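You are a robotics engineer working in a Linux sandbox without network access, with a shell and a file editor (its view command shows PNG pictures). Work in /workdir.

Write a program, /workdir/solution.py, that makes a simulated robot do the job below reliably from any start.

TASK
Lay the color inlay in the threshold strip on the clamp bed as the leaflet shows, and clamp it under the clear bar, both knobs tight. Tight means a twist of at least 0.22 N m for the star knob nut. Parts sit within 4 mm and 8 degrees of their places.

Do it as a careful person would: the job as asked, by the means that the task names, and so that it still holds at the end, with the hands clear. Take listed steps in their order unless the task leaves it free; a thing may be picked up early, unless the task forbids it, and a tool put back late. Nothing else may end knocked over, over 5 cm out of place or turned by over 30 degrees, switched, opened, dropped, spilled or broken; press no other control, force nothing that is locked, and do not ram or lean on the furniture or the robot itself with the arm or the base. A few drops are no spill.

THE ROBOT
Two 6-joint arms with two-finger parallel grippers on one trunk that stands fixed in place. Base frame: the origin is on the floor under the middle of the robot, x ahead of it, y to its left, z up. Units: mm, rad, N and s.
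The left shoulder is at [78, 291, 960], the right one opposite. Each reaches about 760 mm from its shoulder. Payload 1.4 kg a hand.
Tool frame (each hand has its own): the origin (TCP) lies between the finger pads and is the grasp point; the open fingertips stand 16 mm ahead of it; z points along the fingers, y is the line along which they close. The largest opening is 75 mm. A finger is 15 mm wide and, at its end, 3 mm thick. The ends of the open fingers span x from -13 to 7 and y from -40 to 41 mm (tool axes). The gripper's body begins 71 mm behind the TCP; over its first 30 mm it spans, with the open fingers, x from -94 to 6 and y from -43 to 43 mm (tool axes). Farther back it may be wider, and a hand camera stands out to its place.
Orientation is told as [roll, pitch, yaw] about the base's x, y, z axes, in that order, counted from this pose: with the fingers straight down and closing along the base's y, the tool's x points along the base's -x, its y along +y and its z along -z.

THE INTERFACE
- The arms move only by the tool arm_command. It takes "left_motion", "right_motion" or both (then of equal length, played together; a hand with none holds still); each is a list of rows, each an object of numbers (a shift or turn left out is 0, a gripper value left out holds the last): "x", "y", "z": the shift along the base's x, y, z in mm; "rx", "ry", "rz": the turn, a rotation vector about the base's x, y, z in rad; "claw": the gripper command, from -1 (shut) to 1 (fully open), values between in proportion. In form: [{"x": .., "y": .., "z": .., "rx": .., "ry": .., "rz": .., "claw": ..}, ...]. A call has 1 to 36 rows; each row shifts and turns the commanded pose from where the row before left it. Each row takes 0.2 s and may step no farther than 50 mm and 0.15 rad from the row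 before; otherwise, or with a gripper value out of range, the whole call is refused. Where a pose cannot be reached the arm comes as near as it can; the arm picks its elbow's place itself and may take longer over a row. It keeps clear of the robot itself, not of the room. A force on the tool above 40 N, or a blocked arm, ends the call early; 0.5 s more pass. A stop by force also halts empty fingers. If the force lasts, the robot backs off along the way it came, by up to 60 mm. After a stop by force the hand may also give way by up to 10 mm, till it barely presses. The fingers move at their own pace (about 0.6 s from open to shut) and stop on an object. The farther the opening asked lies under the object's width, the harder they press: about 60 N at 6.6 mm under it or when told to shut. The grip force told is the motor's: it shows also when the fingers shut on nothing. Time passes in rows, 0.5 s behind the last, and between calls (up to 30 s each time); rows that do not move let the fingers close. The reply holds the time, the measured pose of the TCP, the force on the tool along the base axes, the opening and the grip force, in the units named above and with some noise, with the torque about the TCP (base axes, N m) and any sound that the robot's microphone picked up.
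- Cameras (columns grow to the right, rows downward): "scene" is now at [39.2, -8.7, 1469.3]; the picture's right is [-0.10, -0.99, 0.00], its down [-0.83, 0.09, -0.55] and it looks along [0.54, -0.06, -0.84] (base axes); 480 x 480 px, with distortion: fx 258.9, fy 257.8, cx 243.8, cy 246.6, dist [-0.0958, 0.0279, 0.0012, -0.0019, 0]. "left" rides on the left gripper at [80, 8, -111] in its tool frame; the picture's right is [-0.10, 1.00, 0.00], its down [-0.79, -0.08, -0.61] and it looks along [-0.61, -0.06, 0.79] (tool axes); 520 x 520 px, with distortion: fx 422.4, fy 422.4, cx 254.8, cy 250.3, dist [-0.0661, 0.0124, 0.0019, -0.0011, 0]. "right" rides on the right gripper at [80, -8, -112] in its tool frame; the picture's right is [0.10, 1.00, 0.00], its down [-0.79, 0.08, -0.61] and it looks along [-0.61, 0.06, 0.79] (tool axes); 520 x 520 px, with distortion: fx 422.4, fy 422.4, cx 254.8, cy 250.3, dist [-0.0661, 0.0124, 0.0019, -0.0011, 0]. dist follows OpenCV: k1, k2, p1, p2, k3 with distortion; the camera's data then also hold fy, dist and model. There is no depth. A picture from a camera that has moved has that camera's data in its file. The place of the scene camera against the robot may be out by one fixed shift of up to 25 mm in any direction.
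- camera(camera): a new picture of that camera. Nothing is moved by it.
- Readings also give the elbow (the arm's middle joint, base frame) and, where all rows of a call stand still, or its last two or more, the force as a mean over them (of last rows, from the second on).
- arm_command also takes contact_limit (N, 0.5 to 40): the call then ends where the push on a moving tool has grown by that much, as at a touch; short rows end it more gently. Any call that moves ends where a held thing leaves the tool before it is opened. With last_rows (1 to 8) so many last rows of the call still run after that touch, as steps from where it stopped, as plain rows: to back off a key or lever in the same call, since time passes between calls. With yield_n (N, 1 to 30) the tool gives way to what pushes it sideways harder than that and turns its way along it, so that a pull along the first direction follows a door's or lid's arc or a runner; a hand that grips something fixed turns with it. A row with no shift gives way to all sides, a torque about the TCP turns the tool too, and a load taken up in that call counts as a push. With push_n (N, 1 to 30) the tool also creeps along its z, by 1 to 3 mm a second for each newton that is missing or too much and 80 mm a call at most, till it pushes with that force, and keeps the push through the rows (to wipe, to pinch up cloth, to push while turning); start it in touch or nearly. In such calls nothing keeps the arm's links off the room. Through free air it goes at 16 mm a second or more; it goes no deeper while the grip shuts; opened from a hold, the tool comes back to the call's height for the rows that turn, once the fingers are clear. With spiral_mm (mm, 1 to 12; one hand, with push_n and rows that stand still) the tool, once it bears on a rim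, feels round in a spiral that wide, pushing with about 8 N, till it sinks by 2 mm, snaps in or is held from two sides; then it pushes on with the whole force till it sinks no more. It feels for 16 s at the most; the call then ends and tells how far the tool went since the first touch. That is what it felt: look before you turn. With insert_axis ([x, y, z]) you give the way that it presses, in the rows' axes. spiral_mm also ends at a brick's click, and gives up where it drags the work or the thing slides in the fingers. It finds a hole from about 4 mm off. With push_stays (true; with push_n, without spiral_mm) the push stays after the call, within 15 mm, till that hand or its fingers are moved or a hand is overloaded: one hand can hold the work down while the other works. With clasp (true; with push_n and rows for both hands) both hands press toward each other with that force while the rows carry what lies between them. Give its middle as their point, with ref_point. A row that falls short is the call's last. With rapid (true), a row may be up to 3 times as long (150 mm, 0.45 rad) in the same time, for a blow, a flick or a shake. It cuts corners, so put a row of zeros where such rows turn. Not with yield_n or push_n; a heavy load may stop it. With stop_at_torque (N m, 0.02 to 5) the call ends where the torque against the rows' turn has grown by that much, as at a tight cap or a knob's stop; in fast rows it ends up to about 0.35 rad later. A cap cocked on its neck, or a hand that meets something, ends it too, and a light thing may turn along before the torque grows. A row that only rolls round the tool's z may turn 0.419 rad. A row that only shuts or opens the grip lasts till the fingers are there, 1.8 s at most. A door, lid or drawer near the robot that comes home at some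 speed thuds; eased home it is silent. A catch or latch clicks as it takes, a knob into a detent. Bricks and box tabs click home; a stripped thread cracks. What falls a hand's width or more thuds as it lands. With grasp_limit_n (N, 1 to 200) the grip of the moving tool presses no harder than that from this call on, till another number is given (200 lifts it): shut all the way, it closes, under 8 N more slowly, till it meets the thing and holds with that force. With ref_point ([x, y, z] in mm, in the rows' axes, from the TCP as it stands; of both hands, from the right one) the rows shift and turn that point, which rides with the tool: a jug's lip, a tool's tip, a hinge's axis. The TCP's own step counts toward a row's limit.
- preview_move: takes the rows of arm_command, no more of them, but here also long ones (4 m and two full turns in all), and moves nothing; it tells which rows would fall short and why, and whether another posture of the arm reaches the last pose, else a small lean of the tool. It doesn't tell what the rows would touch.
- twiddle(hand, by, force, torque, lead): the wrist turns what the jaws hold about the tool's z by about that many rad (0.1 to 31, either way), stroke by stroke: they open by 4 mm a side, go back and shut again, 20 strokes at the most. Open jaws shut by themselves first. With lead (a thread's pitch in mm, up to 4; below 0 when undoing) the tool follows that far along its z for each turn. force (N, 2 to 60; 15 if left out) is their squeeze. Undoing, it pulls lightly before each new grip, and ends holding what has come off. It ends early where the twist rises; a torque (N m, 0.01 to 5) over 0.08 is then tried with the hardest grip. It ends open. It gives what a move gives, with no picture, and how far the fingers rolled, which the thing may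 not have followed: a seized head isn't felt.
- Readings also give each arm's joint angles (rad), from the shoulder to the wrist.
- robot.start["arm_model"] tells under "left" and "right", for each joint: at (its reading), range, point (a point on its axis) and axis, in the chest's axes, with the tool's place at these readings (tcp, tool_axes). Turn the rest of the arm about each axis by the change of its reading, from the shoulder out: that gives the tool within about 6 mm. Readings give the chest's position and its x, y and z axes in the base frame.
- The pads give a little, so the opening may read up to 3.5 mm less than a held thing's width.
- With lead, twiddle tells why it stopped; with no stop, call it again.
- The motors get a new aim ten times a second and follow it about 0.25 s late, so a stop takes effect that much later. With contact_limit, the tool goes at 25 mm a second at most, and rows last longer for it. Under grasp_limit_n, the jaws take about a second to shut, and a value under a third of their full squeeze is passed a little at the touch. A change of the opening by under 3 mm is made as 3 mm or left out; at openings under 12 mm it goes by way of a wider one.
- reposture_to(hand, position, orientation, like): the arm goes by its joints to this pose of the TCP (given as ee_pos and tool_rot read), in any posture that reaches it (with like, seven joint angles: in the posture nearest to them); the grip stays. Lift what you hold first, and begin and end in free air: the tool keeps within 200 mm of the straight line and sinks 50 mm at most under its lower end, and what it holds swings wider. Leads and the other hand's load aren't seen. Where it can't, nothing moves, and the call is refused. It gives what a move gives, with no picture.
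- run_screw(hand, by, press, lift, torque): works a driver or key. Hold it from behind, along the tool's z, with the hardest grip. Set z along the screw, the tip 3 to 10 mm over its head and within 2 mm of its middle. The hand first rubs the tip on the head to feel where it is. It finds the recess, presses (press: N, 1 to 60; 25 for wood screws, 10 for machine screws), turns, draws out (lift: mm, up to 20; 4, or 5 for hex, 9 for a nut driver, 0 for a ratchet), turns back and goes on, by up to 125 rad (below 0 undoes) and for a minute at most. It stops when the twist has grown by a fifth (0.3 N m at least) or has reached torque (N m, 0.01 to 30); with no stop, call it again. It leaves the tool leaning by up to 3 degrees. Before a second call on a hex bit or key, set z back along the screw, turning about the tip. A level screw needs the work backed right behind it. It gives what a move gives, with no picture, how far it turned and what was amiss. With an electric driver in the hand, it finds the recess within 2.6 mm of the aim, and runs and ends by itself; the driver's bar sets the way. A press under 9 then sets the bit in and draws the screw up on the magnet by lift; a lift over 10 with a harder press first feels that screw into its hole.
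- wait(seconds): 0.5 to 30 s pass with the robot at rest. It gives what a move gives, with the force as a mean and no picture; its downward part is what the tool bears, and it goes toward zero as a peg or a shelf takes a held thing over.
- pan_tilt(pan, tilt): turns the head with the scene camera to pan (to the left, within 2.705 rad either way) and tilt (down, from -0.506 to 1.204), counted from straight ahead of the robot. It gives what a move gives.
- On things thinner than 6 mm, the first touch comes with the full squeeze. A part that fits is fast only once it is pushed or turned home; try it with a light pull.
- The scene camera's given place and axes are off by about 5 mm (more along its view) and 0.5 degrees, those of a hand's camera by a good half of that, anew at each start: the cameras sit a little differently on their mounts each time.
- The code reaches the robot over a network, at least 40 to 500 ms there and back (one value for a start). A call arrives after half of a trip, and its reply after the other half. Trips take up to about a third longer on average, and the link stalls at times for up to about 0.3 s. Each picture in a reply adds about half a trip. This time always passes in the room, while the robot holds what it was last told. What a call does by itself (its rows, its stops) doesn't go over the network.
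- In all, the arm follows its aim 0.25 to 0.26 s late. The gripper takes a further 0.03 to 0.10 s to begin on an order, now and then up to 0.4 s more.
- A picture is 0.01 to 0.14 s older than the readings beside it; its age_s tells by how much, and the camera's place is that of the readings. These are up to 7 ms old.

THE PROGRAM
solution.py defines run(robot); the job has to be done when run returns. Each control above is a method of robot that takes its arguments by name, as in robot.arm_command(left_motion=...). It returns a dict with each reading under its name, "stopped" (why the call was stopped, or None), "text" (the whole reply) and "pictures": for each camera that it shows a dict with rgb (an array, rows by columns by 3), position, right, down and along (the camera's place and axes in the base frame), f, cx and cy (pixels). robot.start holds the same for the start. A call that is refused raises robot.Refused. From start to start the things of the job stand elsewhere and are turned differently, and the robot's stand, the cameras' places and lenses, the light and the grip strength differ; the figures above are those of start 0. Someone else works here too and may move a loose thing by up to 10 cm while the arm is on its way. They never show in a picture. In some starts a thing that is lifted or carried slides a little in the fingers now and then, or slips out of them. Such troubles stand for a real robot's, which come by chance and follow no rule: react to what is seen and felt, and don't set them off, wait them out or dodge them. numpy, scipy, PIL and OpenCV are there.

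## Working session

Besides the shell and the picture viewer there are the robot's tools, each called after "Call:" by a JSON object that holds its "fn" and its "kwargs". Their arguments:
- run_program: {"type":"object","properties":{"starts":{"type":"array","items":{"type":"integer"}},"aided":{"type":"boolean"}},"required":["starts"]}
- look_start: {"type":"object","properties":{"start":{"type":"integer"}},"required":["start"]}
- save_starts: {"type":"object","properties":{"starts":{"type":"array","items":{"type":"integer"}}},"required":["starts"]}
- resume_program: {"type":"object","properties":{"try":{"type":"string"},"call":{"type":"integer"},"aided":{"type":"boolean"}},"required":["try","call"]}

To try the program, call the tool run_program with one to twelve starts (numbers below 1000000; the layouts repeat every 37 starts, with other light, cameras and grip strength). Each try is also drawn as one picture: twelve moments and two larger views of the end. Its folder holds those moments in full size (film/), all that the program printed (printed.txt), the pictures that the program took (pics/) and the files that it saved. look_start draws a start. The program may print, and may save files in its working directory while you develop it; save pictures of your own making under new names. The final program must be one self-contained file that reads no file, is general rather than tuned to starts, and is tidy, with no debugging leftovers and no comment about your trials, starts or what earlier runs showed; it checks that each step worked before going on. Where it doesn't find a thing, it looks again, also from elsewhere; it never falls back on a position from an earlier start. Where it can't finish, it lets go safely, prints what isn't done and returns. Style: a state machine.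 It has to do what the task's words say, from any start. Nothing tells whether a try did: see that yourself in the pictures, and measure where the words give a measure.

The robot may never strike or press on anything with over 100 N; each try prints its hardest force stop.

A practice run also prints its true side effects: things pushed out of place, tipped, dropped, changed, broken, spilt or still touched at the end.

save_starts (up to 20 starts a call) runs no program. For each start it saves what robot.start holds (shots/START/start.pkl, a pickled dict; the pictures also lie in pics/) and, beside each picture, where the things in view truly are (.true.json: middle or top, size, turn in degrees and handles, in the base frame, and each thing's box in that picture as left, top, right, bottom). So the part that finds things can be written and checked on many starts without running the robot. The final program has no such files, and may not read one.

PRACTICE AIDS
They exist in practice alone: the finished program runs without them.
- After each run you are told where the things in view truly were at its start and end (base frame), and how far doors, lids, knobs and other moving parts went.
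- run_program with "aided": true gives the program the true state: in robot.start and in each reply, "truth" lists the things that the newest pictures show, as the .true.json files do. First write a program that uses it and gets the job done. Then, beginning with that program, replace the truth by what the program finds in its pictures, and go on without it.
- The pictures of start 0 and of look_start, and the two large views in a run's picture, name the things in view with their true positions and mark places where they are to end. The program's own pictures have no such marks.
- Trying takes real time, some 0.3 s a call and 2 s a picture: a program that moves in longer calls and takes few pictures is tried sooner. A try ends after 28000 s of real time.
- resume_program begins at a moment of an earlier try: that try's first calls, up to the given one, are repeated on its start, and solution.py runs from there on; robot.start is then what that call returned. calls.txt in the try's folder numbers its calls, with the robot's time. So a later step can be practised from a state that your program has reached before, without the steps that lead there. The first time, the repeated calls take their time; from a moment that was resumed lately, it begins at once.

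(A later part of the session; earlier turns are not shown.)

```bash
cd /workdir && cat src/55_find.py
```

```text
# ----------------------------------------------------------------- finding loose parts

BOARD_LOW, BOARD_HIGH = np.array([-175.0, -400.0]), np.array([135.0, 400.0])
ROOM_LOW, ROOM_HIGH = np.array([-225.0, -540.0]), np.array([245.0, 540.0])
BARE_WOOD = np.array([(x, y, 0) for x in range(-170, 131, 10) for y in range(-395, 396, 10) if abs(x) > 65 or abs(y) > 190])
TURNS = degrees(0, 337.5, 22.5)
SHIFTS = np.array([(u, v) for u in range(-14, 15) for v in range(-14, 15) if (u + v) % 2 == 0 and math.hypot(u, v) < 14.5])
MAP_CELL = 3.0


def off_board(points):
    """How far points lie outside the board's outline, below zero inside."""
    return np.maximum(BOARD_LOW - points[..., :2], points[..., :2] - BOARD_HIGH).max(axis=-1)


def nearest_edge(point):
    """The way out over the edge of the board that is nearest to the point."""
    k = np.argmax(np.r_[BOARD_LOW - point[:2], point[:2] - BOARD_HIGH])
    return np.eye(3)[k % 2] * (1 if k > 1 else -1)


def unrest(kind, T):
    """By how many mm a pose fails to be one of rest on the board, on the table or leaning from one to the other."""
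    cloud = apply(T, kind.rim)
    outside, z = off_board(cloud), cloud[..., 2]
    to_board = np.where(z < 0, np.maximum(outside, z), np.hypot(np.maximum(outside, 0), z)).min(axis=-1)
    to_table = z.min(axis=-1) - TABLE
    level = (T[..., None, 2, :3] * kind.rests[:, 2]).sum(-1).max(axis=-1) > 0.9995
    overhang = np.maximum(off_board(T[..., :3, 3] + T[..., :3, :3] @ kind.middle), 0)
    lying = np.minimum(np.hypot(to_board, overhang), np.hypot(to_table, np.minimum(to_board, 0)))
    return np.where(level, lying, np.hypot(to_board, to_table))


def lyings(kind, point, rests, yaws, tips):
    """Poses in which the kind might rest with its middle over the point."""
    outside = off_board(point)
    near = kind.radius + 12
    ways = [(0, 0.0)] * int(outside < near) + [(0, TABLE)] * int(outside > -near)
    ways += [(tip, TABLE) for tip in tips if abs(outside) < near]
    rest, yaw, way = grid(rests, yaws, range(len(ways)))
    tip, level = np.array(ways)[way].T
    R = rot_exp(np.outer(tip, np.cross(UP, nearest_edge(point)))) @ rot_z(yaw) @ kind.rests[rest]
    p = point - R @ kind.middle
    p[:, 2] = level - (R[:, 2] @ kind.corners.T).min(axis=1)
    return pose(p, R), rest


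class Patch:
    """Part of a picture at about a pixel a mm, with a map of the edges that face each way."""

    HALF = 50

    def __init__(self, view, kind, pixel):
        self.view, self.kind, self.pixel = view, kind, pixel
        self.ray = unit(view.T[:3, :3] @ view.rays([pixel])[0])
        self.scale = view.focal[0] / np.linalg.norm(view.on_level([pixel], 6)[0] - view.T[:3, 3])
        steps = np.arange(-self.HALF, self.HALF + 1.0)
        at = pixel + self.scale * np.stack(np.meshgrid(steps, steps), axis=-1)
        colours = view.sample(at, cv2.GaussianBlur(view.image, (0, 0), 0.6 * self.scale))
        self.free = view.is_free(at)
        self.like = kind.likeness(colours, view.wood).astype(np.float32)
        down, right = np.gradient(hues(colours) * (2, 2, 1), axis=(0, 1))
        self.maps = []
        for c, s in zip(np.cos(TURNS), np.sin(TURNS)):
            across, along = (np.linalg.norm(a * right + b * down, axis=-1) for a, b in ((c, s), (-s, c)))
            inside = np.roll(self.like, (round(2.6 * s), round(2.6 * c)), axis=(0, 1))
            edge = across - 0.7 * along
            edge = np.clip(1.35 * edge / np.maximum(cv2.dilate(edge, np.ones((3, 3))), 0.13), 0, 1)
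            self.maps.append(np.where(self.free, edge * inside, 0.45))
        self.maps = np.array(self.maps, np.float32)

    def aimed(self, T, rest, shifts):
        """The poses slid level so that their crowns show at the shifts from the patch's centre."""
        crown = apply(T, self.kind.crowns[rest][:, None])[:, 0]
        return shifted(T, self.view.on_level(self.pixel + self.scale * shifts, crown[:, 2]) - crown)

    def scores(self, T, shifts):
        """For each pose and shift: the worth of the outline that is found, and its share of the whole."""
        points, tangents, a, b, lengths = (np.vstack([getattr(solid, name) for solid in self.kind.edged])
                                           for name in ("points", "tangents", "face_a", "face_b", "lengths"))
        sight, up = -self.ray @ T[:, :3, :3], T[:, 2, :3]
        seen_a, seen_b = sight @ a.T > 0.1, sight @ b.T > 0.1
        at, ahead, out = ((self.view.project(apply(T, p)) - self.pixel) / self.scale
                          for p in (points, points + tangents, points + a + b))
        along = ahead - at
        weight = (seen_a | seen_b) * np.linalg.norm(along, axis=-1) * lengths[:, 0] / 4
        weight *= np.where(np.minimum(up @ a.T, up @ b.T) < -0.7, 0.4, 1)
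        weight *= np.where(seen_a & seen_b, np.clip(abs(up @ (a - b).T), 0.3, 1) ** 2, 1)
        if self.kind is KNOB:
            hub_end = (self.view.project(T[:, None, :3, 3]) - self.pixel) / self.scale
            weight *= (np.linalg.norm(at - hub_end, axis=-1) > HUB_RADIUS + 5) | (sight[:, 2:] > 0)
        across = along[..., ::-1] * (1, -1)
        across *= np.sign((across * (out - at)).sum(-1, keepdims=True))
        turn = np.rint(np.arctan2(across[..., 1], across[..., 0]) / TURNS[1]).astype(int) % len(TURNS)
        size, room = 2 * self.HALF + 1, self.HALF - abs(shifts).max()
        u, v = np.moveaxis(np.clip(np.rint(at), -room, room).astype(int) + self.HALF, -1, 0)
        cells = ((turn * size + v) * size + u)[..., None] + shifts @ (1, size)
        found = (weight[:, None].astype(np.float32) @ self.maps.ravel()[cells])[:, 0]
        whole = weight.sum(axis=1, keepdims=True)
        return found - 0.45 * whole, found / (whole + 1e-6)


def thing_outline(kind, T=None, covers=()):
    """The outline for fit_edges of a loose part, less what the covers hide of it near pose T."""

    def outline(view, eye, reach):
        def alike(inside, outside):
            return kind.likeness(inside, view.wood)

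        def tinted(inside, outside):
            return logistic(60 * (view.tint(inside) - view.tint(outside) - 0.03))

        for solid in kind.edged:
            points, tangents, out = edge_points(solid, eye, kind not in (BAR, KNOB) and reach < 5, 0.25 * (kind in PIECES))
            keep = unhidden(points, eye, [(s, np.eye(4)) for s in kind.solids if s is not solid], 0.0, 1.0)
            keep &= unhidden(points, eye, [(s, inverse(T) @ place) for s, place in covers], 1.5, 3.5)
            yield points[keep], tangents[keep], out[keep], alike if kind.colour else tinted

    return outline


def best_fit(views, kind, starts, doubt, covers, reach):
    """Fits a thing from each starting pose, searching near and far, and keeps the fit that finds most of its outline."""
    fits = [fit_edges(views, T, thing_outline(kind, T, covers), doubt, reaches)
            for T in starts for reaches in ((3, 2, 2), narrowing(reach))]
    return max(fits, key=lambda fit: fit.count * fit.share)


def unhidden(points, eye, covers, margin, lift):
    """Which points eye can see past the covers, once they are lifted a little toward it."""
    keep = np.ones(len(points), bool)
    lifted = points + lift * unit(eye - points)
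    for solid, T in covers:
        back = inverse(T)
        keep &= ~solid.hides(apply(back, eye), apply(back, lifted), margin)
    return keep


def resting_doubt(kind, T, reach=3.0):
    """How far off a resting pose may be: little in height and tilt unless it leans."""
    tips = np.full(2, 0.003)
    if (kind.rests[:, 2] @ T[2, :3]).max() < 0.9995:
        tips = 0.5 / kind.radius + 0.025 * abs(np.cross(UP, nearest_edge(T[:3, 3]))[:2])
    return spread(reach, reach, 0.3 + 10 * tips.max(), *tips, reach / kind.radius)


def match(view, kind, pixel):
    """The best resting pose of a small part near a pixel: its worth, the share of its outline found, the pose."""
    patch, point = Patch(view, kind, pixel), view.on_level([pixel], 6)[0]
    best = (-math.inf, 0.0, None)
    for rests, yaws in (([0], np.arange(0, kind.period, 0.1)), (range(1, len(kind.rests)), degrees(0, 352.5, 7.5))):
        T, rest = lyings(kind, point, rests, yaws, degrees(14, 46, 4))
        T = patch.aimed(T, rest, np.zeros((len(T), 2)))
        misses = unrest(kind, T)
        likely = misses < max(4.5, misses.min() + 1)
        T, rest = T[likely], rest[likely]
        worth = patch.scores(T, SHIFTS)[0]
        T = patch.aimed(T, rest, SHIFTS[worth.argmax(axis=1)])
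        worth = worth.max(axis=1) - np.maximum(unrest(kind, T) - 0.5, 0)
        for _ in range(4):
            k = worth.argmax()
            worth[(T[:, :3, :3] * T[k, :3, :3]).sum(axis=(1, 2)) > 2.9] -= 1.0
            worth[k] = -math.inf
            fitted = fit_edges([view], T[k], thing_outline(kind), resting_doubt(kind, T[k]), (3, 2, 2)).T
            value, share = (float(a[0, 0]) for a in patch.scores(fitted[None], np.zeros((1, 2), int)))
            value -= max(unrest(kind, fitted) - 0.5, 0) + 1.5 * (rest[k] > 0)
            if kind is KNOB and abs(fitted[2, 2]) > 0.7:
                end = view.project(apply(fitted, lathe([(6, KNOB_HEIGHT * (fitted[2, 2] > 0))])))
                value -= 6 * abs(kind.likeness(view.sample(end[None]), view.wood).mean() - (fitted[2, 2] > 0))
            best = max(best, (value, share, fitted), key=lambda found: found[0])
        if best[1] > 0.8 and off_board(point) < -10:
            break
    return best


class Relief:
    """The heights of the bed, of what is laid on it and of the board round it, on a grid of millimetres."""

    LOW, SIZE = np.array([-130, -250]), (260, 500)

    def __init__(self, bodies):
        self.heights = np.zeros(self.SIZE, np.float32)
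        for corners in sorted((apply(T, solid.corners) + solid.fillet * UP for solid, T in bodies), key=lambda c: c[:, 2].max()):
            outline = cv2.convexHull(np.int32(16 * (corners[:, :2] - self.LOW)[:, ::-1]))
            cv2.fillConvexPoly(self.heights, outline, float(corners[:, 2].max()), shift=4)
        self.heights = cv2.erode(self.heights, np.ones((3, 3)))

    def above(self, points):
        cells = np.clip(np.rint(points[..., :2] - self.LOW).astype(int), 0, np.subtract(self.SIZE, 1))
        return points[..., 2] - self.heights[cells[..., 0], cells[..., 1]]

    def landed(self, points, T, eye):
        """The poses moved along the sight from the eye, to where the points first touch."""
        sight = unit(T[:, :3, 3] - eye)
        T = shifted(T, sight * (75 - T[:, 2:3, 3]) / sight[:, 2:])
        cloud, way = apply(T, points), np.zeros((len(T), 1))
        for _ in range(40):
            way += np.clip(self.above(cloud + (way * sight)[:, None]).min(axis=1, keepdims=True), -0.5, 2.5)
        return shifted(T, way * sight)


def match_perched(view, kind, pixel, relief, covers):
    """Like match, for a small part that lies on the bed or leans on it."""
    patch, eye, fits = Patch(view, kind, pixel), view.T[:3, 3], []
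    tips = np.radians([(0, 0, 0), *(tip * np.array(axis) for tip in (-40, -25, -10, 10, 25, 40) for axis in ((1, 0, 0), (0, 1, 0)))])
    for rests in ([0], range(1, len(kind.rests))):
        rest, yaw, tip = grid(rests, degrees(0, 352.5, 7.5), range(len(tips)))
        T = pose(30 * UP, rot_exp(tips[tip]) @ rot_z(yaw) @ kind.rests[rest])
        T = relief.landed(kind.surface, patch.aimed(T, rest, np.zeros((len(T), 2))), eye)
        worth = patch.scores(T, SHIFTS)[0]
        T = relief.landed(kind.surface, patch.aimed(T, rest, SHIFTS[worth.argmax(axis=1)]), eye)
        for k in np.argsort(-worth.max(axis=1))[:8]:
            fitted = T[k]
            for _ in range(2):
                fitted = fit_edges([view], fitted, thing_outline(kind, fitted, covers), spread(3, 3, 0.5, 0.04, 0.04, 0.1), (3, 2, 2)).T
                fitted = relief.landed(kind.rim, fitted[None], eye)[0]
            value, share = (float(a[0, 0]) for a in patch.scores(fitted[None], np.zeros((1, 2), int)))
            fits.append((value - 1.5 * (rest[k] > 0) - 0.1 * fitted[2, :] @ (*kind.middle, 1) + 3, share, fitted))
    return max(fits, key=lambda found: found[0])


def seeds(view):
    """Even patches of the parts' colours, of about a part's size: pairs of colour and middle pixel."""
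    smooth = hues(cv2.GaussianBlur(view.image, (0, 0), 1.0)) - view.wood
    names = list(HUES)
    label = np.argmin([(((smooth - HUES[name]) * HUE_WEIGHTS) ** 2).sum(-1) for name in names], axis=0)
    even = np.linalg.norm(np.gradient(smooth[..., 2]), axis=0) < 0.06
    masks = [(piece.colour, (label == names.index(piece.colour)) & even) for piece in PIECES]
    dark = (label == names.index("black")).astype(np.uint8) & view.free
    hollows = np.zeros_like(dark)
    for contour in cv2.findContours(cv2.morphologyEx(dark, cv2.MORPH_OPEN, np.ones((2, 2), np.uint8)),
                                    cv2.RETR_EXTERNAL, cv2.CHAIN_APPROX_SIMPLE)[0]:
        if len(contour) > 8 and np.ptp(contour, axis=0).max() < 150:
            cv2.fillConvexPoly(hollows, cv2.convexHull(contour), 1)
    found = []
    for colour, mask in masks + [("black", hollows > dark)]:
        mask = cv2.morphologyEx(mask.astype(np.uint8) & view.free, cv2.MORPH_OPEN, np.ones((4, 4), np.uint8))
        _, _, stats, middles = cv2.connectedComponentsWithStats(mask, connectivity=4)
        for (_, _, width, height, area), pixel in zip(stats[1:], middles[1:]):
            point = view.on_level([pixel], 6)[0]
            size = np.linalg.norm(point - view.T[:3, 3]) / view.focal[0]
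            inside = np.all(point[:2] > ROOM_LOW) and np.all(point[:2] < ROOM_HIGH)
            if inside and size < 1.25 and area * size ** 2 > 70 and max(width, height) * size < 70:
                found.append((-area, colour, pixel))
    return [(colour, pixel) for _, colour, pixel in sorted(found, key=lambda seed: seed[0])]


def slab_map(views, kind):
    """A map of the bench from above: above zero where the long part's colour shows, below where it does not."""
    xs, ys = (np.arange(low, high, MAP_CELL) for low, high in zip(ROOM_LOW, ROOM_HIGH))
    cells = np.stack(np.meshgrid(xs, ys, 6.0, indexing="ij"), axis=-1)[:, :, 0]
    votes, weights = 0, 1e-3
    for view in views:
        pixels = view.project(cells)
        colours = view.sample(pixels, cv2.blur(view.image, (3, 3)))
        if kind is BAR:
            shows = abs(view.tint(colours) - 0.135) < 0.09
        else:
            hue = hues(colours) - view.wood
            shows = (np.linalg.norm((hue - HUES["white"])[..., :2], axis=-1) < 0.15) & (hue[..., 2] > 0.06)
            shows &= cells[..., 0] < BOARD_HIGH[0] + 60
        weight = view.is_free(pixels) * (400 / np.linalg.norm(cells - view.T[:3, 3], axis=-1)) ** 4
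        votes, weights = votes + weight * (2.0 * shows - 1), weights + weight
    return (votes / weights).astype(np.float32)


def match_slab(views, kind, covers):
    """The resting pose of a long part that shows whole in the pictures taken together, or None."""
    chart, best = slab_map(views, kind), (0.0, None, None)
    sizes = [np.rint(np.add(kind.size[1::-1], rim) / MAP_CELL / 2).astype(int) * 2 + 1 for rim in (-8, 2, 20)]
    for yaw in degrees(0, 177.5, 2.5):
        kernels = [np.zeros((129, 129), np.float32) for _ in sizes]
        for kernel, size in zip(kernels, sizes):
            corners = cv2.boxPoints(((64, 64), tuple(map(float, size - 1)), -math.degrees(yaw)))
            cv2.fillConvexPoly(kernel, np.int32(16 * corners), 1.0, shift=4)
        ring = kernels[2] - kernels[1]
        score = cv2.filter2D(chart, -1, kernels[0] / kernels[0].sum() - ring / ring.sum(), borderType=cv2.BORDER_CONSTANT)
        if score.max() > best[0]:
            best = (score.max(), yaw, ROOM_LOW + MAP_CELL * np.array(np.unravel_index(score.argmax(), score.shape)))
    log("slab", kind.name, best[0], best[1], best[2])  #dbg
    if best[0] < 0.9:
        return None
    return refit_slab(views, kind, pose([*best[2], 0], rot_z(best[1])), covers, 12, 0.4)


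def refit_slab(views, kind, T, covers, reach, least_share):
    """Fits a long part near T in each way that it may rest there; None if it does not show there."""
    best = (least_share, None)
    for way in range(3):
        fitted = T
        for reaches in (narrowing(reach), (3, 2, 2)):
            poses = lyings(kind, apply(fitted, kind.middle), [0], [heading(fitted)], degrees(3, 45, 0.5))[0]
            poses = poses[np.where(poses[:, 2, 2] < 0.9995, 2, poses[:, 2, 3] < -1) == way]
            if len(poses) == 0 or unrest(kind, poses).min() > 7:
                break
            fitted = poses[unrest(kind, poses).argmin()]
            fit = fit_edges(views, fitted, thing_outline(kind, fitted, covers), resting_doubt(kind, fitted, 6), reaches)
            fitted = fit.T
        else:
            log("  way", way, fit.share, fit.count, float(unrest(kind, fitted)), fitted[:3, 3], np.degrees(tilt(fitted)))  #dbg
            if fit.count > 30:
                best = max(best, (fit.share - 0.03 * unrest(kind, fitted), fitted), key=lambda found: found[0])
    if best[0] < 0.8 and clearance(T, kind.surface, [(BED_SIDES, np.eye(4))]) < 30:
        doubt = in_axes(T[:3, :3], spread(10, 6, 0.7, 0.1, 0.004, 0.03))
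        fit = best_fit(views, kind, [T, *propped(kind, T, views[-1])], doubt, covers, reach)
        log("  propped", fit.share, fit.count, fit.T[:3, 3], np.degrees(tilt(fit.T)))  #dbg
        if fit.count > 30:
            best = max(best, (fit.share - 0.15, fit.T), key=lambda found: found[0])
    return best[1]


def propped(kind, T, view):
    """Poses of a long part that show much like T, with an end or a side up on the bed or on the inlay."""
    pixels = view.project(apply(T, kind.middle + np.outer((1, -1), (kind.size[0] / 2, 0, 0))))
    ways = [(levels, 0) for levels in itertools.product((0, BED_TOP, 2 * BED_TOP), repeat=2) if any(levels)]
    for levels, roll in ways + [((BED_TOP / 2.3,) * 2, roll) for roll in (0.65, -0.65)]:
        a, b = view.on_level(pixels, np.add(levels, kind.middle[2]))
        x, y, z = unit(a - b)
        yield pose((a + b) / 2, rot_z(math.atan2(y, x)) @ rot_y(-math.asin(z)) @ rot_x(roll)) @ pose(-kind.middle)
```

```bash
cd /workdir && cat src/60_bench.py
```

```text
# ----------------------------------------------------------------- the bench

PARKED = np.array([-0.85, 0.08, 1.65, 1.35, math.pi / 2, -0.5])
FIRST_LOOKS = [((0, -20, 10), 430, 0, 0.3), ((0, -100, 10), 260, -1.2, 0.2), ((0, -100, 10), 250, 1.6, 0.5),
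               ((-130, -40, 0), 380, 0, 0), ((130, -70, 0), 380, 0, 0.3), ((-110, -330, 0), 380, 0, 0),
               ((60, -330, 0), 380, 0, 0.1)]
SIGHT_LINE = unit([0.0, -0.28, 1.0])
TABLE_TOP = Solid(box(3000, 3000, -100, TABLE), 1e3)
LEAFLET = Solid([(x, y, z) for x, z in ((229, -60), (290, 280), (500, 280), (500, -60)) for y in (-330, 330)], 1e3)
TUB = Solid(np.add(box(240, 200, TABLE, 70), (175, 558, 0)), 1e3)
BED_SIDES = Solid(box(96, 344, -50, 50), 1e3)
STUD_ROOM = [Solid(np.add(box(12, 12, 0, STUD_TOP), (0, y, 0)), 1e3) for y in (STUD_PLACE, -STUD_PLACE)]
FIXED = [(solid, np.eye(4)) for solid in (TABLE_TOP, LEAFLET, TUB, BOARD, BED, *STUD_ROOM)]


def finger_points(opening):
    points = []
    for z in (FINGER_LENGTH, 12, 6, 0, -7, -15, -25, -36, -47, -54, -70):
        far = np.interp(z, (-54, -47, -36, 12.4, FINGER_LENGTH), (-93, -70, -52, -7.5, -6.5))
        thick = np.interp(z, (-54, -12, 13, FINGER_LENGTH), (25, 7.6, 3.3, 2.6))
        points += [(x, y, z) for x in np.linspace(far, 6, int((6 - far) / 9) + 2) for y in (0, thick)]
    return np.vstack(both_fingers(points, opening))


def hand_points(arm, opening):
    """Points on the hand's surface, in the tool frame."""
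    body = np.stack(grid(np.linspace(-94, 6, 10), np.linspace(-43, 43, 9), [-71]), axis=1)
    back = np.stack(grid([-95, -44, 7], [-43, 0, 43], [-95]), axis=1)
    wrist = np.stack(grid([-74, -44, -14], [-30, 0, 30], [-120, -145, -170, -200]), axis=1)
    camera = apply(arm.mount, np.stack(grid([-15, 0, 15], [-15, 0, 15], [2, -25]), axis=1))
    return np.vstack([finger_points(opening), body, back, wrist, camera, between((0, 0, -119), (60, 0, -119), (0, 0.5, 1))])


def clearance(poses, points, obstacles):
    """For each pose of a cloud of points, its least distance from the obstacles."""
    placed = [(apply(T, solid.corners), solid.planes @ inverse(T), solid.fillet) for solid, T in obstacles]

    def least_gaps(some):
        cloud, least = apply(some, points), np.full(len(some), 60.0)
        low, high = cloud.min(axis=(0, 1)) - 60, cloud.max(axis=(0, 1)) + 60
        for corners, planes, fillet in placed:
            if np.all(corners.max(axis=0) > low) and np.all(corners.min(axis=0) < high):
                gaps = (planes[:, :3] @ cloud.reshape(-1, 3).T + planes[:, 3:]).max(axis=0) - fillet
                least = np.minimum(least, gaps.reshape(len(some), -1).min(axis=1))
        return least

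    return in_batches(least_gaps, poses, 2 + 30000 // len(points))


def redness(colour):
    return np.log((colour[..., 0] + 4) / (colour[..., 1] + 4))


def warmth(colour):
    return np.log((colour[..., 0] + 4) / (colour[..., 2] + 4))


class Bench:
    """The board with its bed and loose things, as far as they are known, and the arms over it."""

    def __init__(self, robot):
        self.robot = robot
        self.arms = [Arm(robot, "left"), Arm(robot, "right")]
        self.things = [Thing(kind) for kind in (STRIP, *PIECES, *PIECES, BAR, KNOB, KNOB)]
        self.bed_redness, self.light = {}, {}

    def all_of(self, kind):
        return [thing for thing in self.things if thing.kind is kind]

    def inlaid(self):
        return [thing for thing in self.things if thing.laid and thing.kind in PIECES]

    def bodies(self, without=()):
        return [(solid, thing.T) for thing in self.things for solid in thing.kind.solids
                if thing.T is not None and thing not in without]

    def obstacles(self, without=()):
        return FIXED + self.bodies(without)

    def fixture_outline(self, camera):
        least_red = self.bed_redness[camera]

        def bed(inside, outside):
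            red = redness(inside)
            return logistic(15 * (red - least_red)) * logistic(20 * (red - redness(outside) - 0.12))

        def board(inside, outside):
            return logistic(25 * (warmth(inside) - warmth(outside) - 0.12)) * logistic(15 * (least_red - redness(inside)))

        def outline(view, eye, reach):
            parts = [(BED, bed, 1.5), (BOARD, board, 3.0)]
            if reach < 5 and np.linalg.norm(eye) < 450:
                parts += [(solid, None, 1.5) for solid in PINS + STUDS]
            covers = self.covers()
            for solid, likeness, margin in parts:
                points, tangents, out = edge_points(solid, eye)
                keep = view.is_free(view.project(points))
                others = [cover for cover in covers if cover[0] is not solid and (likeness or cover[0] is not BED)]
                keep[keep] = unhidden(points[keep], eye, others, margin, margin + 2)
                yield points[keep], tangents[keep], out[keep], likeness

        return outline

    def search_bed(self, view, camera, T, doubt):
        """Finds the bed from afar as the red patch of the right shape."""
        red = redness(cv2.blur(view.image, (3, 3))) * (view.image[..., 0] > 60)
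        found = []
        for least_red in (0.22, 0.28, 0.34, 0.40, 0.46, 0.52):
            for blob in blobs(view, red > least_red, 600)[:3]:
                start = T
                if camera == "scene":
                    start = pose(view.on_level([blob.middle], BOARD_HEIGHT)[0], T[:3, :3])
                rough, cost = blob.fit(BED.corners * 1.01, start, doubt)
                if cost < 60:
                    self.bed_redness[camera] = float(np.median(red[blob.mask > 0])) - 0.13
                    fit = fit_edges([view], rough, self.fixture_outline(camera), doubt, (6, 4, 2, 2), start)
                    found.append((fit.count, self.bed_redness[camera], fit))
        if not found or max(f[0] for f in found) < 80:
            return None
        _, self.bed_redness[camera], fit = max(found, key=lambda f: f[0])
        return fit

    def find_bed(self):
        """Places the robot against the bench with the head's camera."""
        for head in (None, (0.0, 0.95), (0.35, 0.9), (-0.35, 0.9), (0.0, 0.7)):
            if head:
                self.robot.pan_tilt(pan=head[0], tilt=head[1])
            view = View(self.robot.camera(camera="scene")["pictures"]["scene"])
            record(view, "scene")  #dbg
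            fit = self.search_bed(view, "scene", np.eye(4), spread(40, 40, 15, 0.012, 0.012, 0.15))
            if fit and fit.share > 0.65:
                log("bed", fit.T[:3, 3], np.degrees(heading(fit.T)), fit.share, fit.count, self.bed_redness)  #dbg
                place = pose([*fit.T[:2, 3], (fit.T[2, 3] + BOARD_HEIGHT) / 2], rot_z(heading(fit.T)))
                for arm in self.arms:
                    arm.model = Calibration(arm.side, inverse(place))
                return
        raise Setback("the clamp bed is not in sight")

    def survey(self):
        """Teaches each arm where it truly is, and finds the loose things."""
        for arm in self.arms:
            mount, share = find_mount(arm, self.robot.start["pictures"][arm.name])
            if share > 0.4:
                arm.mount = mount
            start = arm.q
            arm.sweep(lambda shares: between(start, PARKED, shares))
        self.find_bed()
        views = []
        for arm in self.arms:
            for (x, y, z), away, yaw, slant in FIRST_LOOKS:
                view = self.look_at(arm, (x, y * arm.side, z), away, yaw * arm.side, slant)
                if view is not None:
                    self.notice(view)
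                    views.append(view)
        for kind in (STRIP, BAR):
            self.all_of(kind)[0].T = match_slab([view for view in views if view.wood is not None], kind, self.covers())
        self.search(self.things, None, views, rounds=1)

    def look(self, arm):
        """A picture from the hand, its place pinned down by the bed and board where they show."""
        view = View(self.robot.camera(camera=arm.name)["pictures"][arm.name])
        arm.model.last_miss = np.eye(4)
        hide_fingers(view, arm)
        view.T = arm.tool @ arm.mount
        self.carry(arm)
        to_origin = np.eye(6)
        to_origin[:3, 3:] = np.cross(np.eye(3), arm.tool[:3, 3])
        doubt = 2 * to_origin @ arm.model.doubt(arm.q) @ to_origin.T
        if arm.name in self.bed_redness:
            fit = self.follow_bed(view, arm.name, doubt)
        else:
            fit = self.search_bed(view, arm.name, np.eye(4), doubt)
        view.pinned = fit is not None and fit.count >= 25 and fit.share > 0.55
        before = arm.tool  #dbg
        if view.pinned:
            view.T = inverse(fit.T) @ view.T
            arm.model.learn(arm.q, view.T @ inverse(arm.mount), to_origin.T @ fit.information @ to_origin)
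            self.carry(arm)
        self.weigh_light(view, arm.name)
        log("look", len(VIEWS), arm.name, fit and (round(fit.share, 2), fit.count), "at", arm.tool[:3, 3], "moved", show(offset(arm.tool, before)))  #dbg
        record(view, arm.name, arm)  #dbg
        return view

    def covers(self, without=()):
        return [(solid, np.eye(4)) for solid in (BED, *STUDS)] + self.bodies(without)

    def in_sight(self, view, points, without=()):
        seen = view.is_free(view.project(points))
        seen[seen] = unhidden(points[seen], view.T[:3, 3], self.covers(without), 2.0, 0.0)
        return seen

    def weigh_light(self, view, camera):
        """Takes the board's wood as the picture's measure of colour, or else that of the last picture."""
        pixels = view.project(BARE_WOOD[self.in_sight(view, BARE_WOOD)])
        if len(pixels) > 25:
            wood = view.sample(pixels[None])[0]
            self.light[camera] = (np.median(hues(wood), axis=0), np.percentile(hues(wood) @ TINT, 30),
                                  0.94 * np.percentile(wood[:, 0], 95))
        view.wood, view.untinted, view.glare = self.light.get(camera, (None, 0.0, 255.0))

    def follow_bed(self, view, camera, doubt):
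        """Finds the bed and the board near where the arm's model puts them."""
        point = view.on_level([(view.size[0] / 2, 150)], 0)[0]
        J = np.c_[np.eye(3), -np.cross(np.eye(3), point)]
        pixels = math.sqrt(np.trace(J @ doubt @ J.T)) * view.focal[0] / np.linalg.norm(point - view.T[:3, 3])
        fits = []
        for widen in (1, 2.5):
            reaches = narrowing(min(50, widen * max(10, 2 * pixels)))
            fits.append(fit_edges([view], np.eye(4), self.fixture_outline(camera), doubt * widen ** 2, reaches))
            if fits[0].share > 0.85:
                break
        return fits[-1] if fits[-1].share > fits[0].share + 0.04 else fits[0]

    @staticmethod
    def carry(arm):
        if arm.held:
            arm.held.T = arm.tool @ arm.in_hand

    def moving_points(self, arm, opening=None):
        points = hand_points(arm, arm.opening if opening is None else opening)
        if arm.held:
            points = np.vstack([points, apply(arm.in_hand, arm.held.kind.surface)])
        return points

    @staticmethod
    def hull(arm, margin):
        """An obstacle round the arm, from its hand to its shoulder."""
        points = [*apply(arm.tool, hand_points(arm, arm.opening)), apply(arm.model.base, shoulder(arm.side))]
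        return Solid(points, 1e3, fillet=margin), np.eye(4)

    def travel(self, arm, T, opening=None, step=42.0):
        """Goes to T through free air, by the joints, lifting the shoulder as far as things require."""
        start, end = arm.aim, arm.joints(T)
        points, obstacles = self.moving_points(arm), self.obstacles([arm.held]) + [self.hull(self.other(arm), 10)]

        def joints(shares, lift):
            q = between(start, end + arm.lag.sag * bool(arm.held), logistic(9 * (shares - 0.5)) * 1.0225 - 0.01125 if lift else shares)
            q[:, 1] -= lift * np.sin(math.pi * shares) ** 0.7
            return q

        shares, ways = np.linspace(0, 1, 25), []
        for lift in (0, 0.06, 0.12, 0.2, 0.3, 0.45):
            room = clearance(arm.model.tool(joints(shares, lift)), points, obstacles)
            wanted = np.minimum(22, np.minimum(room[0] + 90 * shares, room[-1] + 90 * (1 - shares)) - 4)
            ways.append((min(0, (room - wanted).min()), -lift))
            if ways[-1][0] == 0:
                break
        lift = -max(ways)[1]
        arm.sweep(lambda shares: joints(np.clip(shares, 0, 1), lift), step, opening)
        self.carry(arm)

    def park(self, arm):
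        if abs(arm.q - PARKED).max() > 0.1:
            self.travel(arm, arm.model.tool(PARKED))

    def use(self, arm):
        """Clears the bench of the other arm."""
        self.park(self.other(arm))

    def other(self, arm):
        return self.arms[arm is self.arms[0]]

    def vantage(self, arm, point, away, yaw=None, slant=0.0, busy=None):
        """A pose from which the hand's camera has the point in sight, clear of a busy hand; or None."""
        yaws, leans, ranges = grid(degrees(-180, 170, 10), degrees(-45, 30, 7.5), away * np.array([1, 1.2, 1.45]))
        R = attitude(yaws, leans)
        sight = R @ arm.mount[:3, :3] @ SIGHT_LINE
        eyes = point - ranges[:, None] * sight
        poses = pose(eyes - R @ arm.mount[:3, 3], R)
        q, usable = arm.model.joints(poses)
        cost = 2 * abs(np.arccos(-sight[:, 2]) - slant) + 3 * (ranges / away - 1)
        cost += 0.25 * np.linalg.norm(q - arm.q, axis=1) if yaw is None else abs(wrap(yaws - yaw))
        points, obstacles = self.moving_points(arm), self.obstacles([arm.held])
        if busy:
            hand = apply(busy.tool, hand_points(busy, busy.opening)[len(finger_points(0)):])
            usable &= ~Solid(hand, 1e3).hides(point, eyes, 15)
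            cost += 1.5 * abs(sight @ np.cross(UP, busy.tool[:3, 1]))
            obstacles.append(self.hull(busy, 45))
        for some in np.array_split(np.argsort(cost + 1e3 * ~usable)[:usable.sum()], 1 + usable.sum() // 40):
            if len(some) and len(clear := some[clearance(poses[some], points, obstacles) > 25]):
                return poses[clear[0]]
        return None

    def look_at(self, arm, point, away, yaw=None, slant=0.0):
        T = self.vantage(arm, np.array(point, float), away, yaw, slant)
        if T is None:
            return None
        self.use(arm)
        self.travel(arm, T)
        return self.look(arm)

    def notice(self, view, wanted=None):
        """Brings the small loose parts up to date with a picture; the wanted one is measured anew."""
        if view.wood is None:
            return
        spots, eye = seeds(view), view.T[:3, 3]
        loose = [thing for thing in self.things if not thing.kind.long and not thing.laid
                 and thing not in (arm.held for arm in self.arms)]

        def shows_at(thing, colour, pixel, within):
            body = [(solid, thing.T) for solid in thing.kind.solids]
            return thing.kind.colour == colour and not unhidden(view.on_level([pixel], TABLE), eye, body, within, 0.0)[0]

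        def is_known(colour, pixel):
            return any(shows_at(thing, colour, pixel, 1) for thing in self.things if thing.T is not None)

        for thing in (thing for thing in loose if thing.T is not None):
            plain = unit(eye - thing.middle)[2] > 0.6 and self.shows_whole(view, thing.kind, thing.T, [thing])
            if thing is wanted or plain and not any(shows_at(thing, *spot, 15) for spot in spots):
                spots.append((thing.kind.colour, view.project(thing.middle + 5 * UP)))
                thing.forget()
        missing = [thing for thing in loose if thing.T is None]
        found = [self.identify(view, colour, pixel, alike) for colour, pixel in spots
                 if (alike := [thing for thing in missing if thing.kind.colour == colour]) and not is_known(colour, pixel)]
        for _, kind, T in sorted(filter(None, found), key=lambda match: -match[0]):
            middle, alike = apply(T, kind.middle), [thing for thing in missing if thing.T is None and thing.kind is kind]
            if alike and not is_known(kind.colour, view.project(middle)):
                thing = min(alike, key=lambda thing: 150 if thing.last_place is None else np.linalg.norm(thing.last_place - middle))
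                thing.T = T
                log("  found", kind.name, _, thing.middle, np.degrees(heading(T)), np.degrees(tilt(T)))  #dbg

    def identify(self, view, colour, pixel, missing):
        """The worth, kind and pose of what shows at the pixel, or None. Only a thing that has been moved can be on the bed."""
        found = []
        by_bed = clearance(pose(view.on_level([pixel], 25)[0]), np.zeros((1, 3)), [(BED, np.eye(4))]) < 20
        for kind in (kind for kind in (*PIECES, KNOB) if kind.colour == colour):
            if self.in_sight(view, view.on_level([pixel], 6))[0]:
                worth, share, T = match(view, kind, pixel)
                found.append((worth, kind, T, worth > 5 and share > 0.62 and self.shows_whole(view, kind, T)))
            if by_bed and any(thing.last_place is not None for thing in missing):
                relief = Relief([(BED, np.eye(4)), *self.bodies([thing for thing in self.things if not thing.laid])])
                worth, share, T = match_perched(view, kind, pixel, relief, self.covers())
                found.append((worth, kind, T, worth > 10 and share > 0.76 and self.shows_whole(view, kind, T, self.things)))
        *best, sure = max(found, key=lambda match: match[0], default=[False])
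        return best if sure else None

    def shows_whole(self, view, kind, T, without=()):
        near = np.linalg.norm(T[:3, 3] - view.T[:3, 3]) < 500
        return near and self.in_sight(view, apply(T, kind.surface), without).mean() > 0.9

    def search(self, things, near=None, views=(), rounds=3):
        """Looks over the bench, outward from near and from ever other sides, till the things are found."""
        views = list(views)
        xs, ys = grid(np.arange(-200, 221, 30), np.arange(-480, 481, 30))
        cells = np.c_[xs, ys, 0 * xs + 3.0]
        left_out = [(TUB, np.eye(4))] + [(BED, np.eye(4))] * (near is None)
        cells = cells[clearance(pose(cells), np.zeros((1, 3)), left_out) > 12]
        surround = np.array([(0, 0, 0), (22, 0, 0), (-22, 0, 0), (0, 22, 0), (0, -22, 0)])
        order = np.hypot(*((cells - (near if near is not None else (-20, 0, 0)))[:, :2] * (1, 0.6)).T)
        for away, slant, turn in ((400, 0.15, 0.0), (300, 0.45, 0.9), (260, 0.2, -0.9))[:rounds]:
            unseen, counted = np.ones(len(cells), bool), len(views) if turn else 0
            while True:
                for view in views[counted:]:
                    free = view.is_free(view.project(cells[:, None] + surround)).all(axis=1)
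                    unseen &= ~(free & (np.linalg.norm(cells - view.T[:3, 3], axis=1) < 1.2 * away))
                if len(views) > counted:
                    for thing in things:
                        if thing.T is None and thing.kind.long:
                            thing.T = match_slab([v for v in views[-8:] if v.wood is not None], thing.kind, self.covers())
                counted = len(views)
                if all(thing.T is not None for thing in things):
                    return
                if not unseen.any():
                    break
                first = np.argmin(order + 1e4 * ~unseen)
                group = unseen & (np.linalg.norm(cells - cells[first], axis=1) < 0.3 * away)
                unseen[first] = False
                point = cells[group].mean(axis=0)
                arm = self.nearest_arm(point)
                view = self.look_at(arm, point, away, turn * arm.side, slant)
                if view is not None:
                    self.notice(view)
                    views.append(view)

    def nearest_arm(self, point):
        return min(self.arms, key=lambda arm: np.linalg.norm(apply(arm.model.base, shoulder(arm.side)) - point))
```

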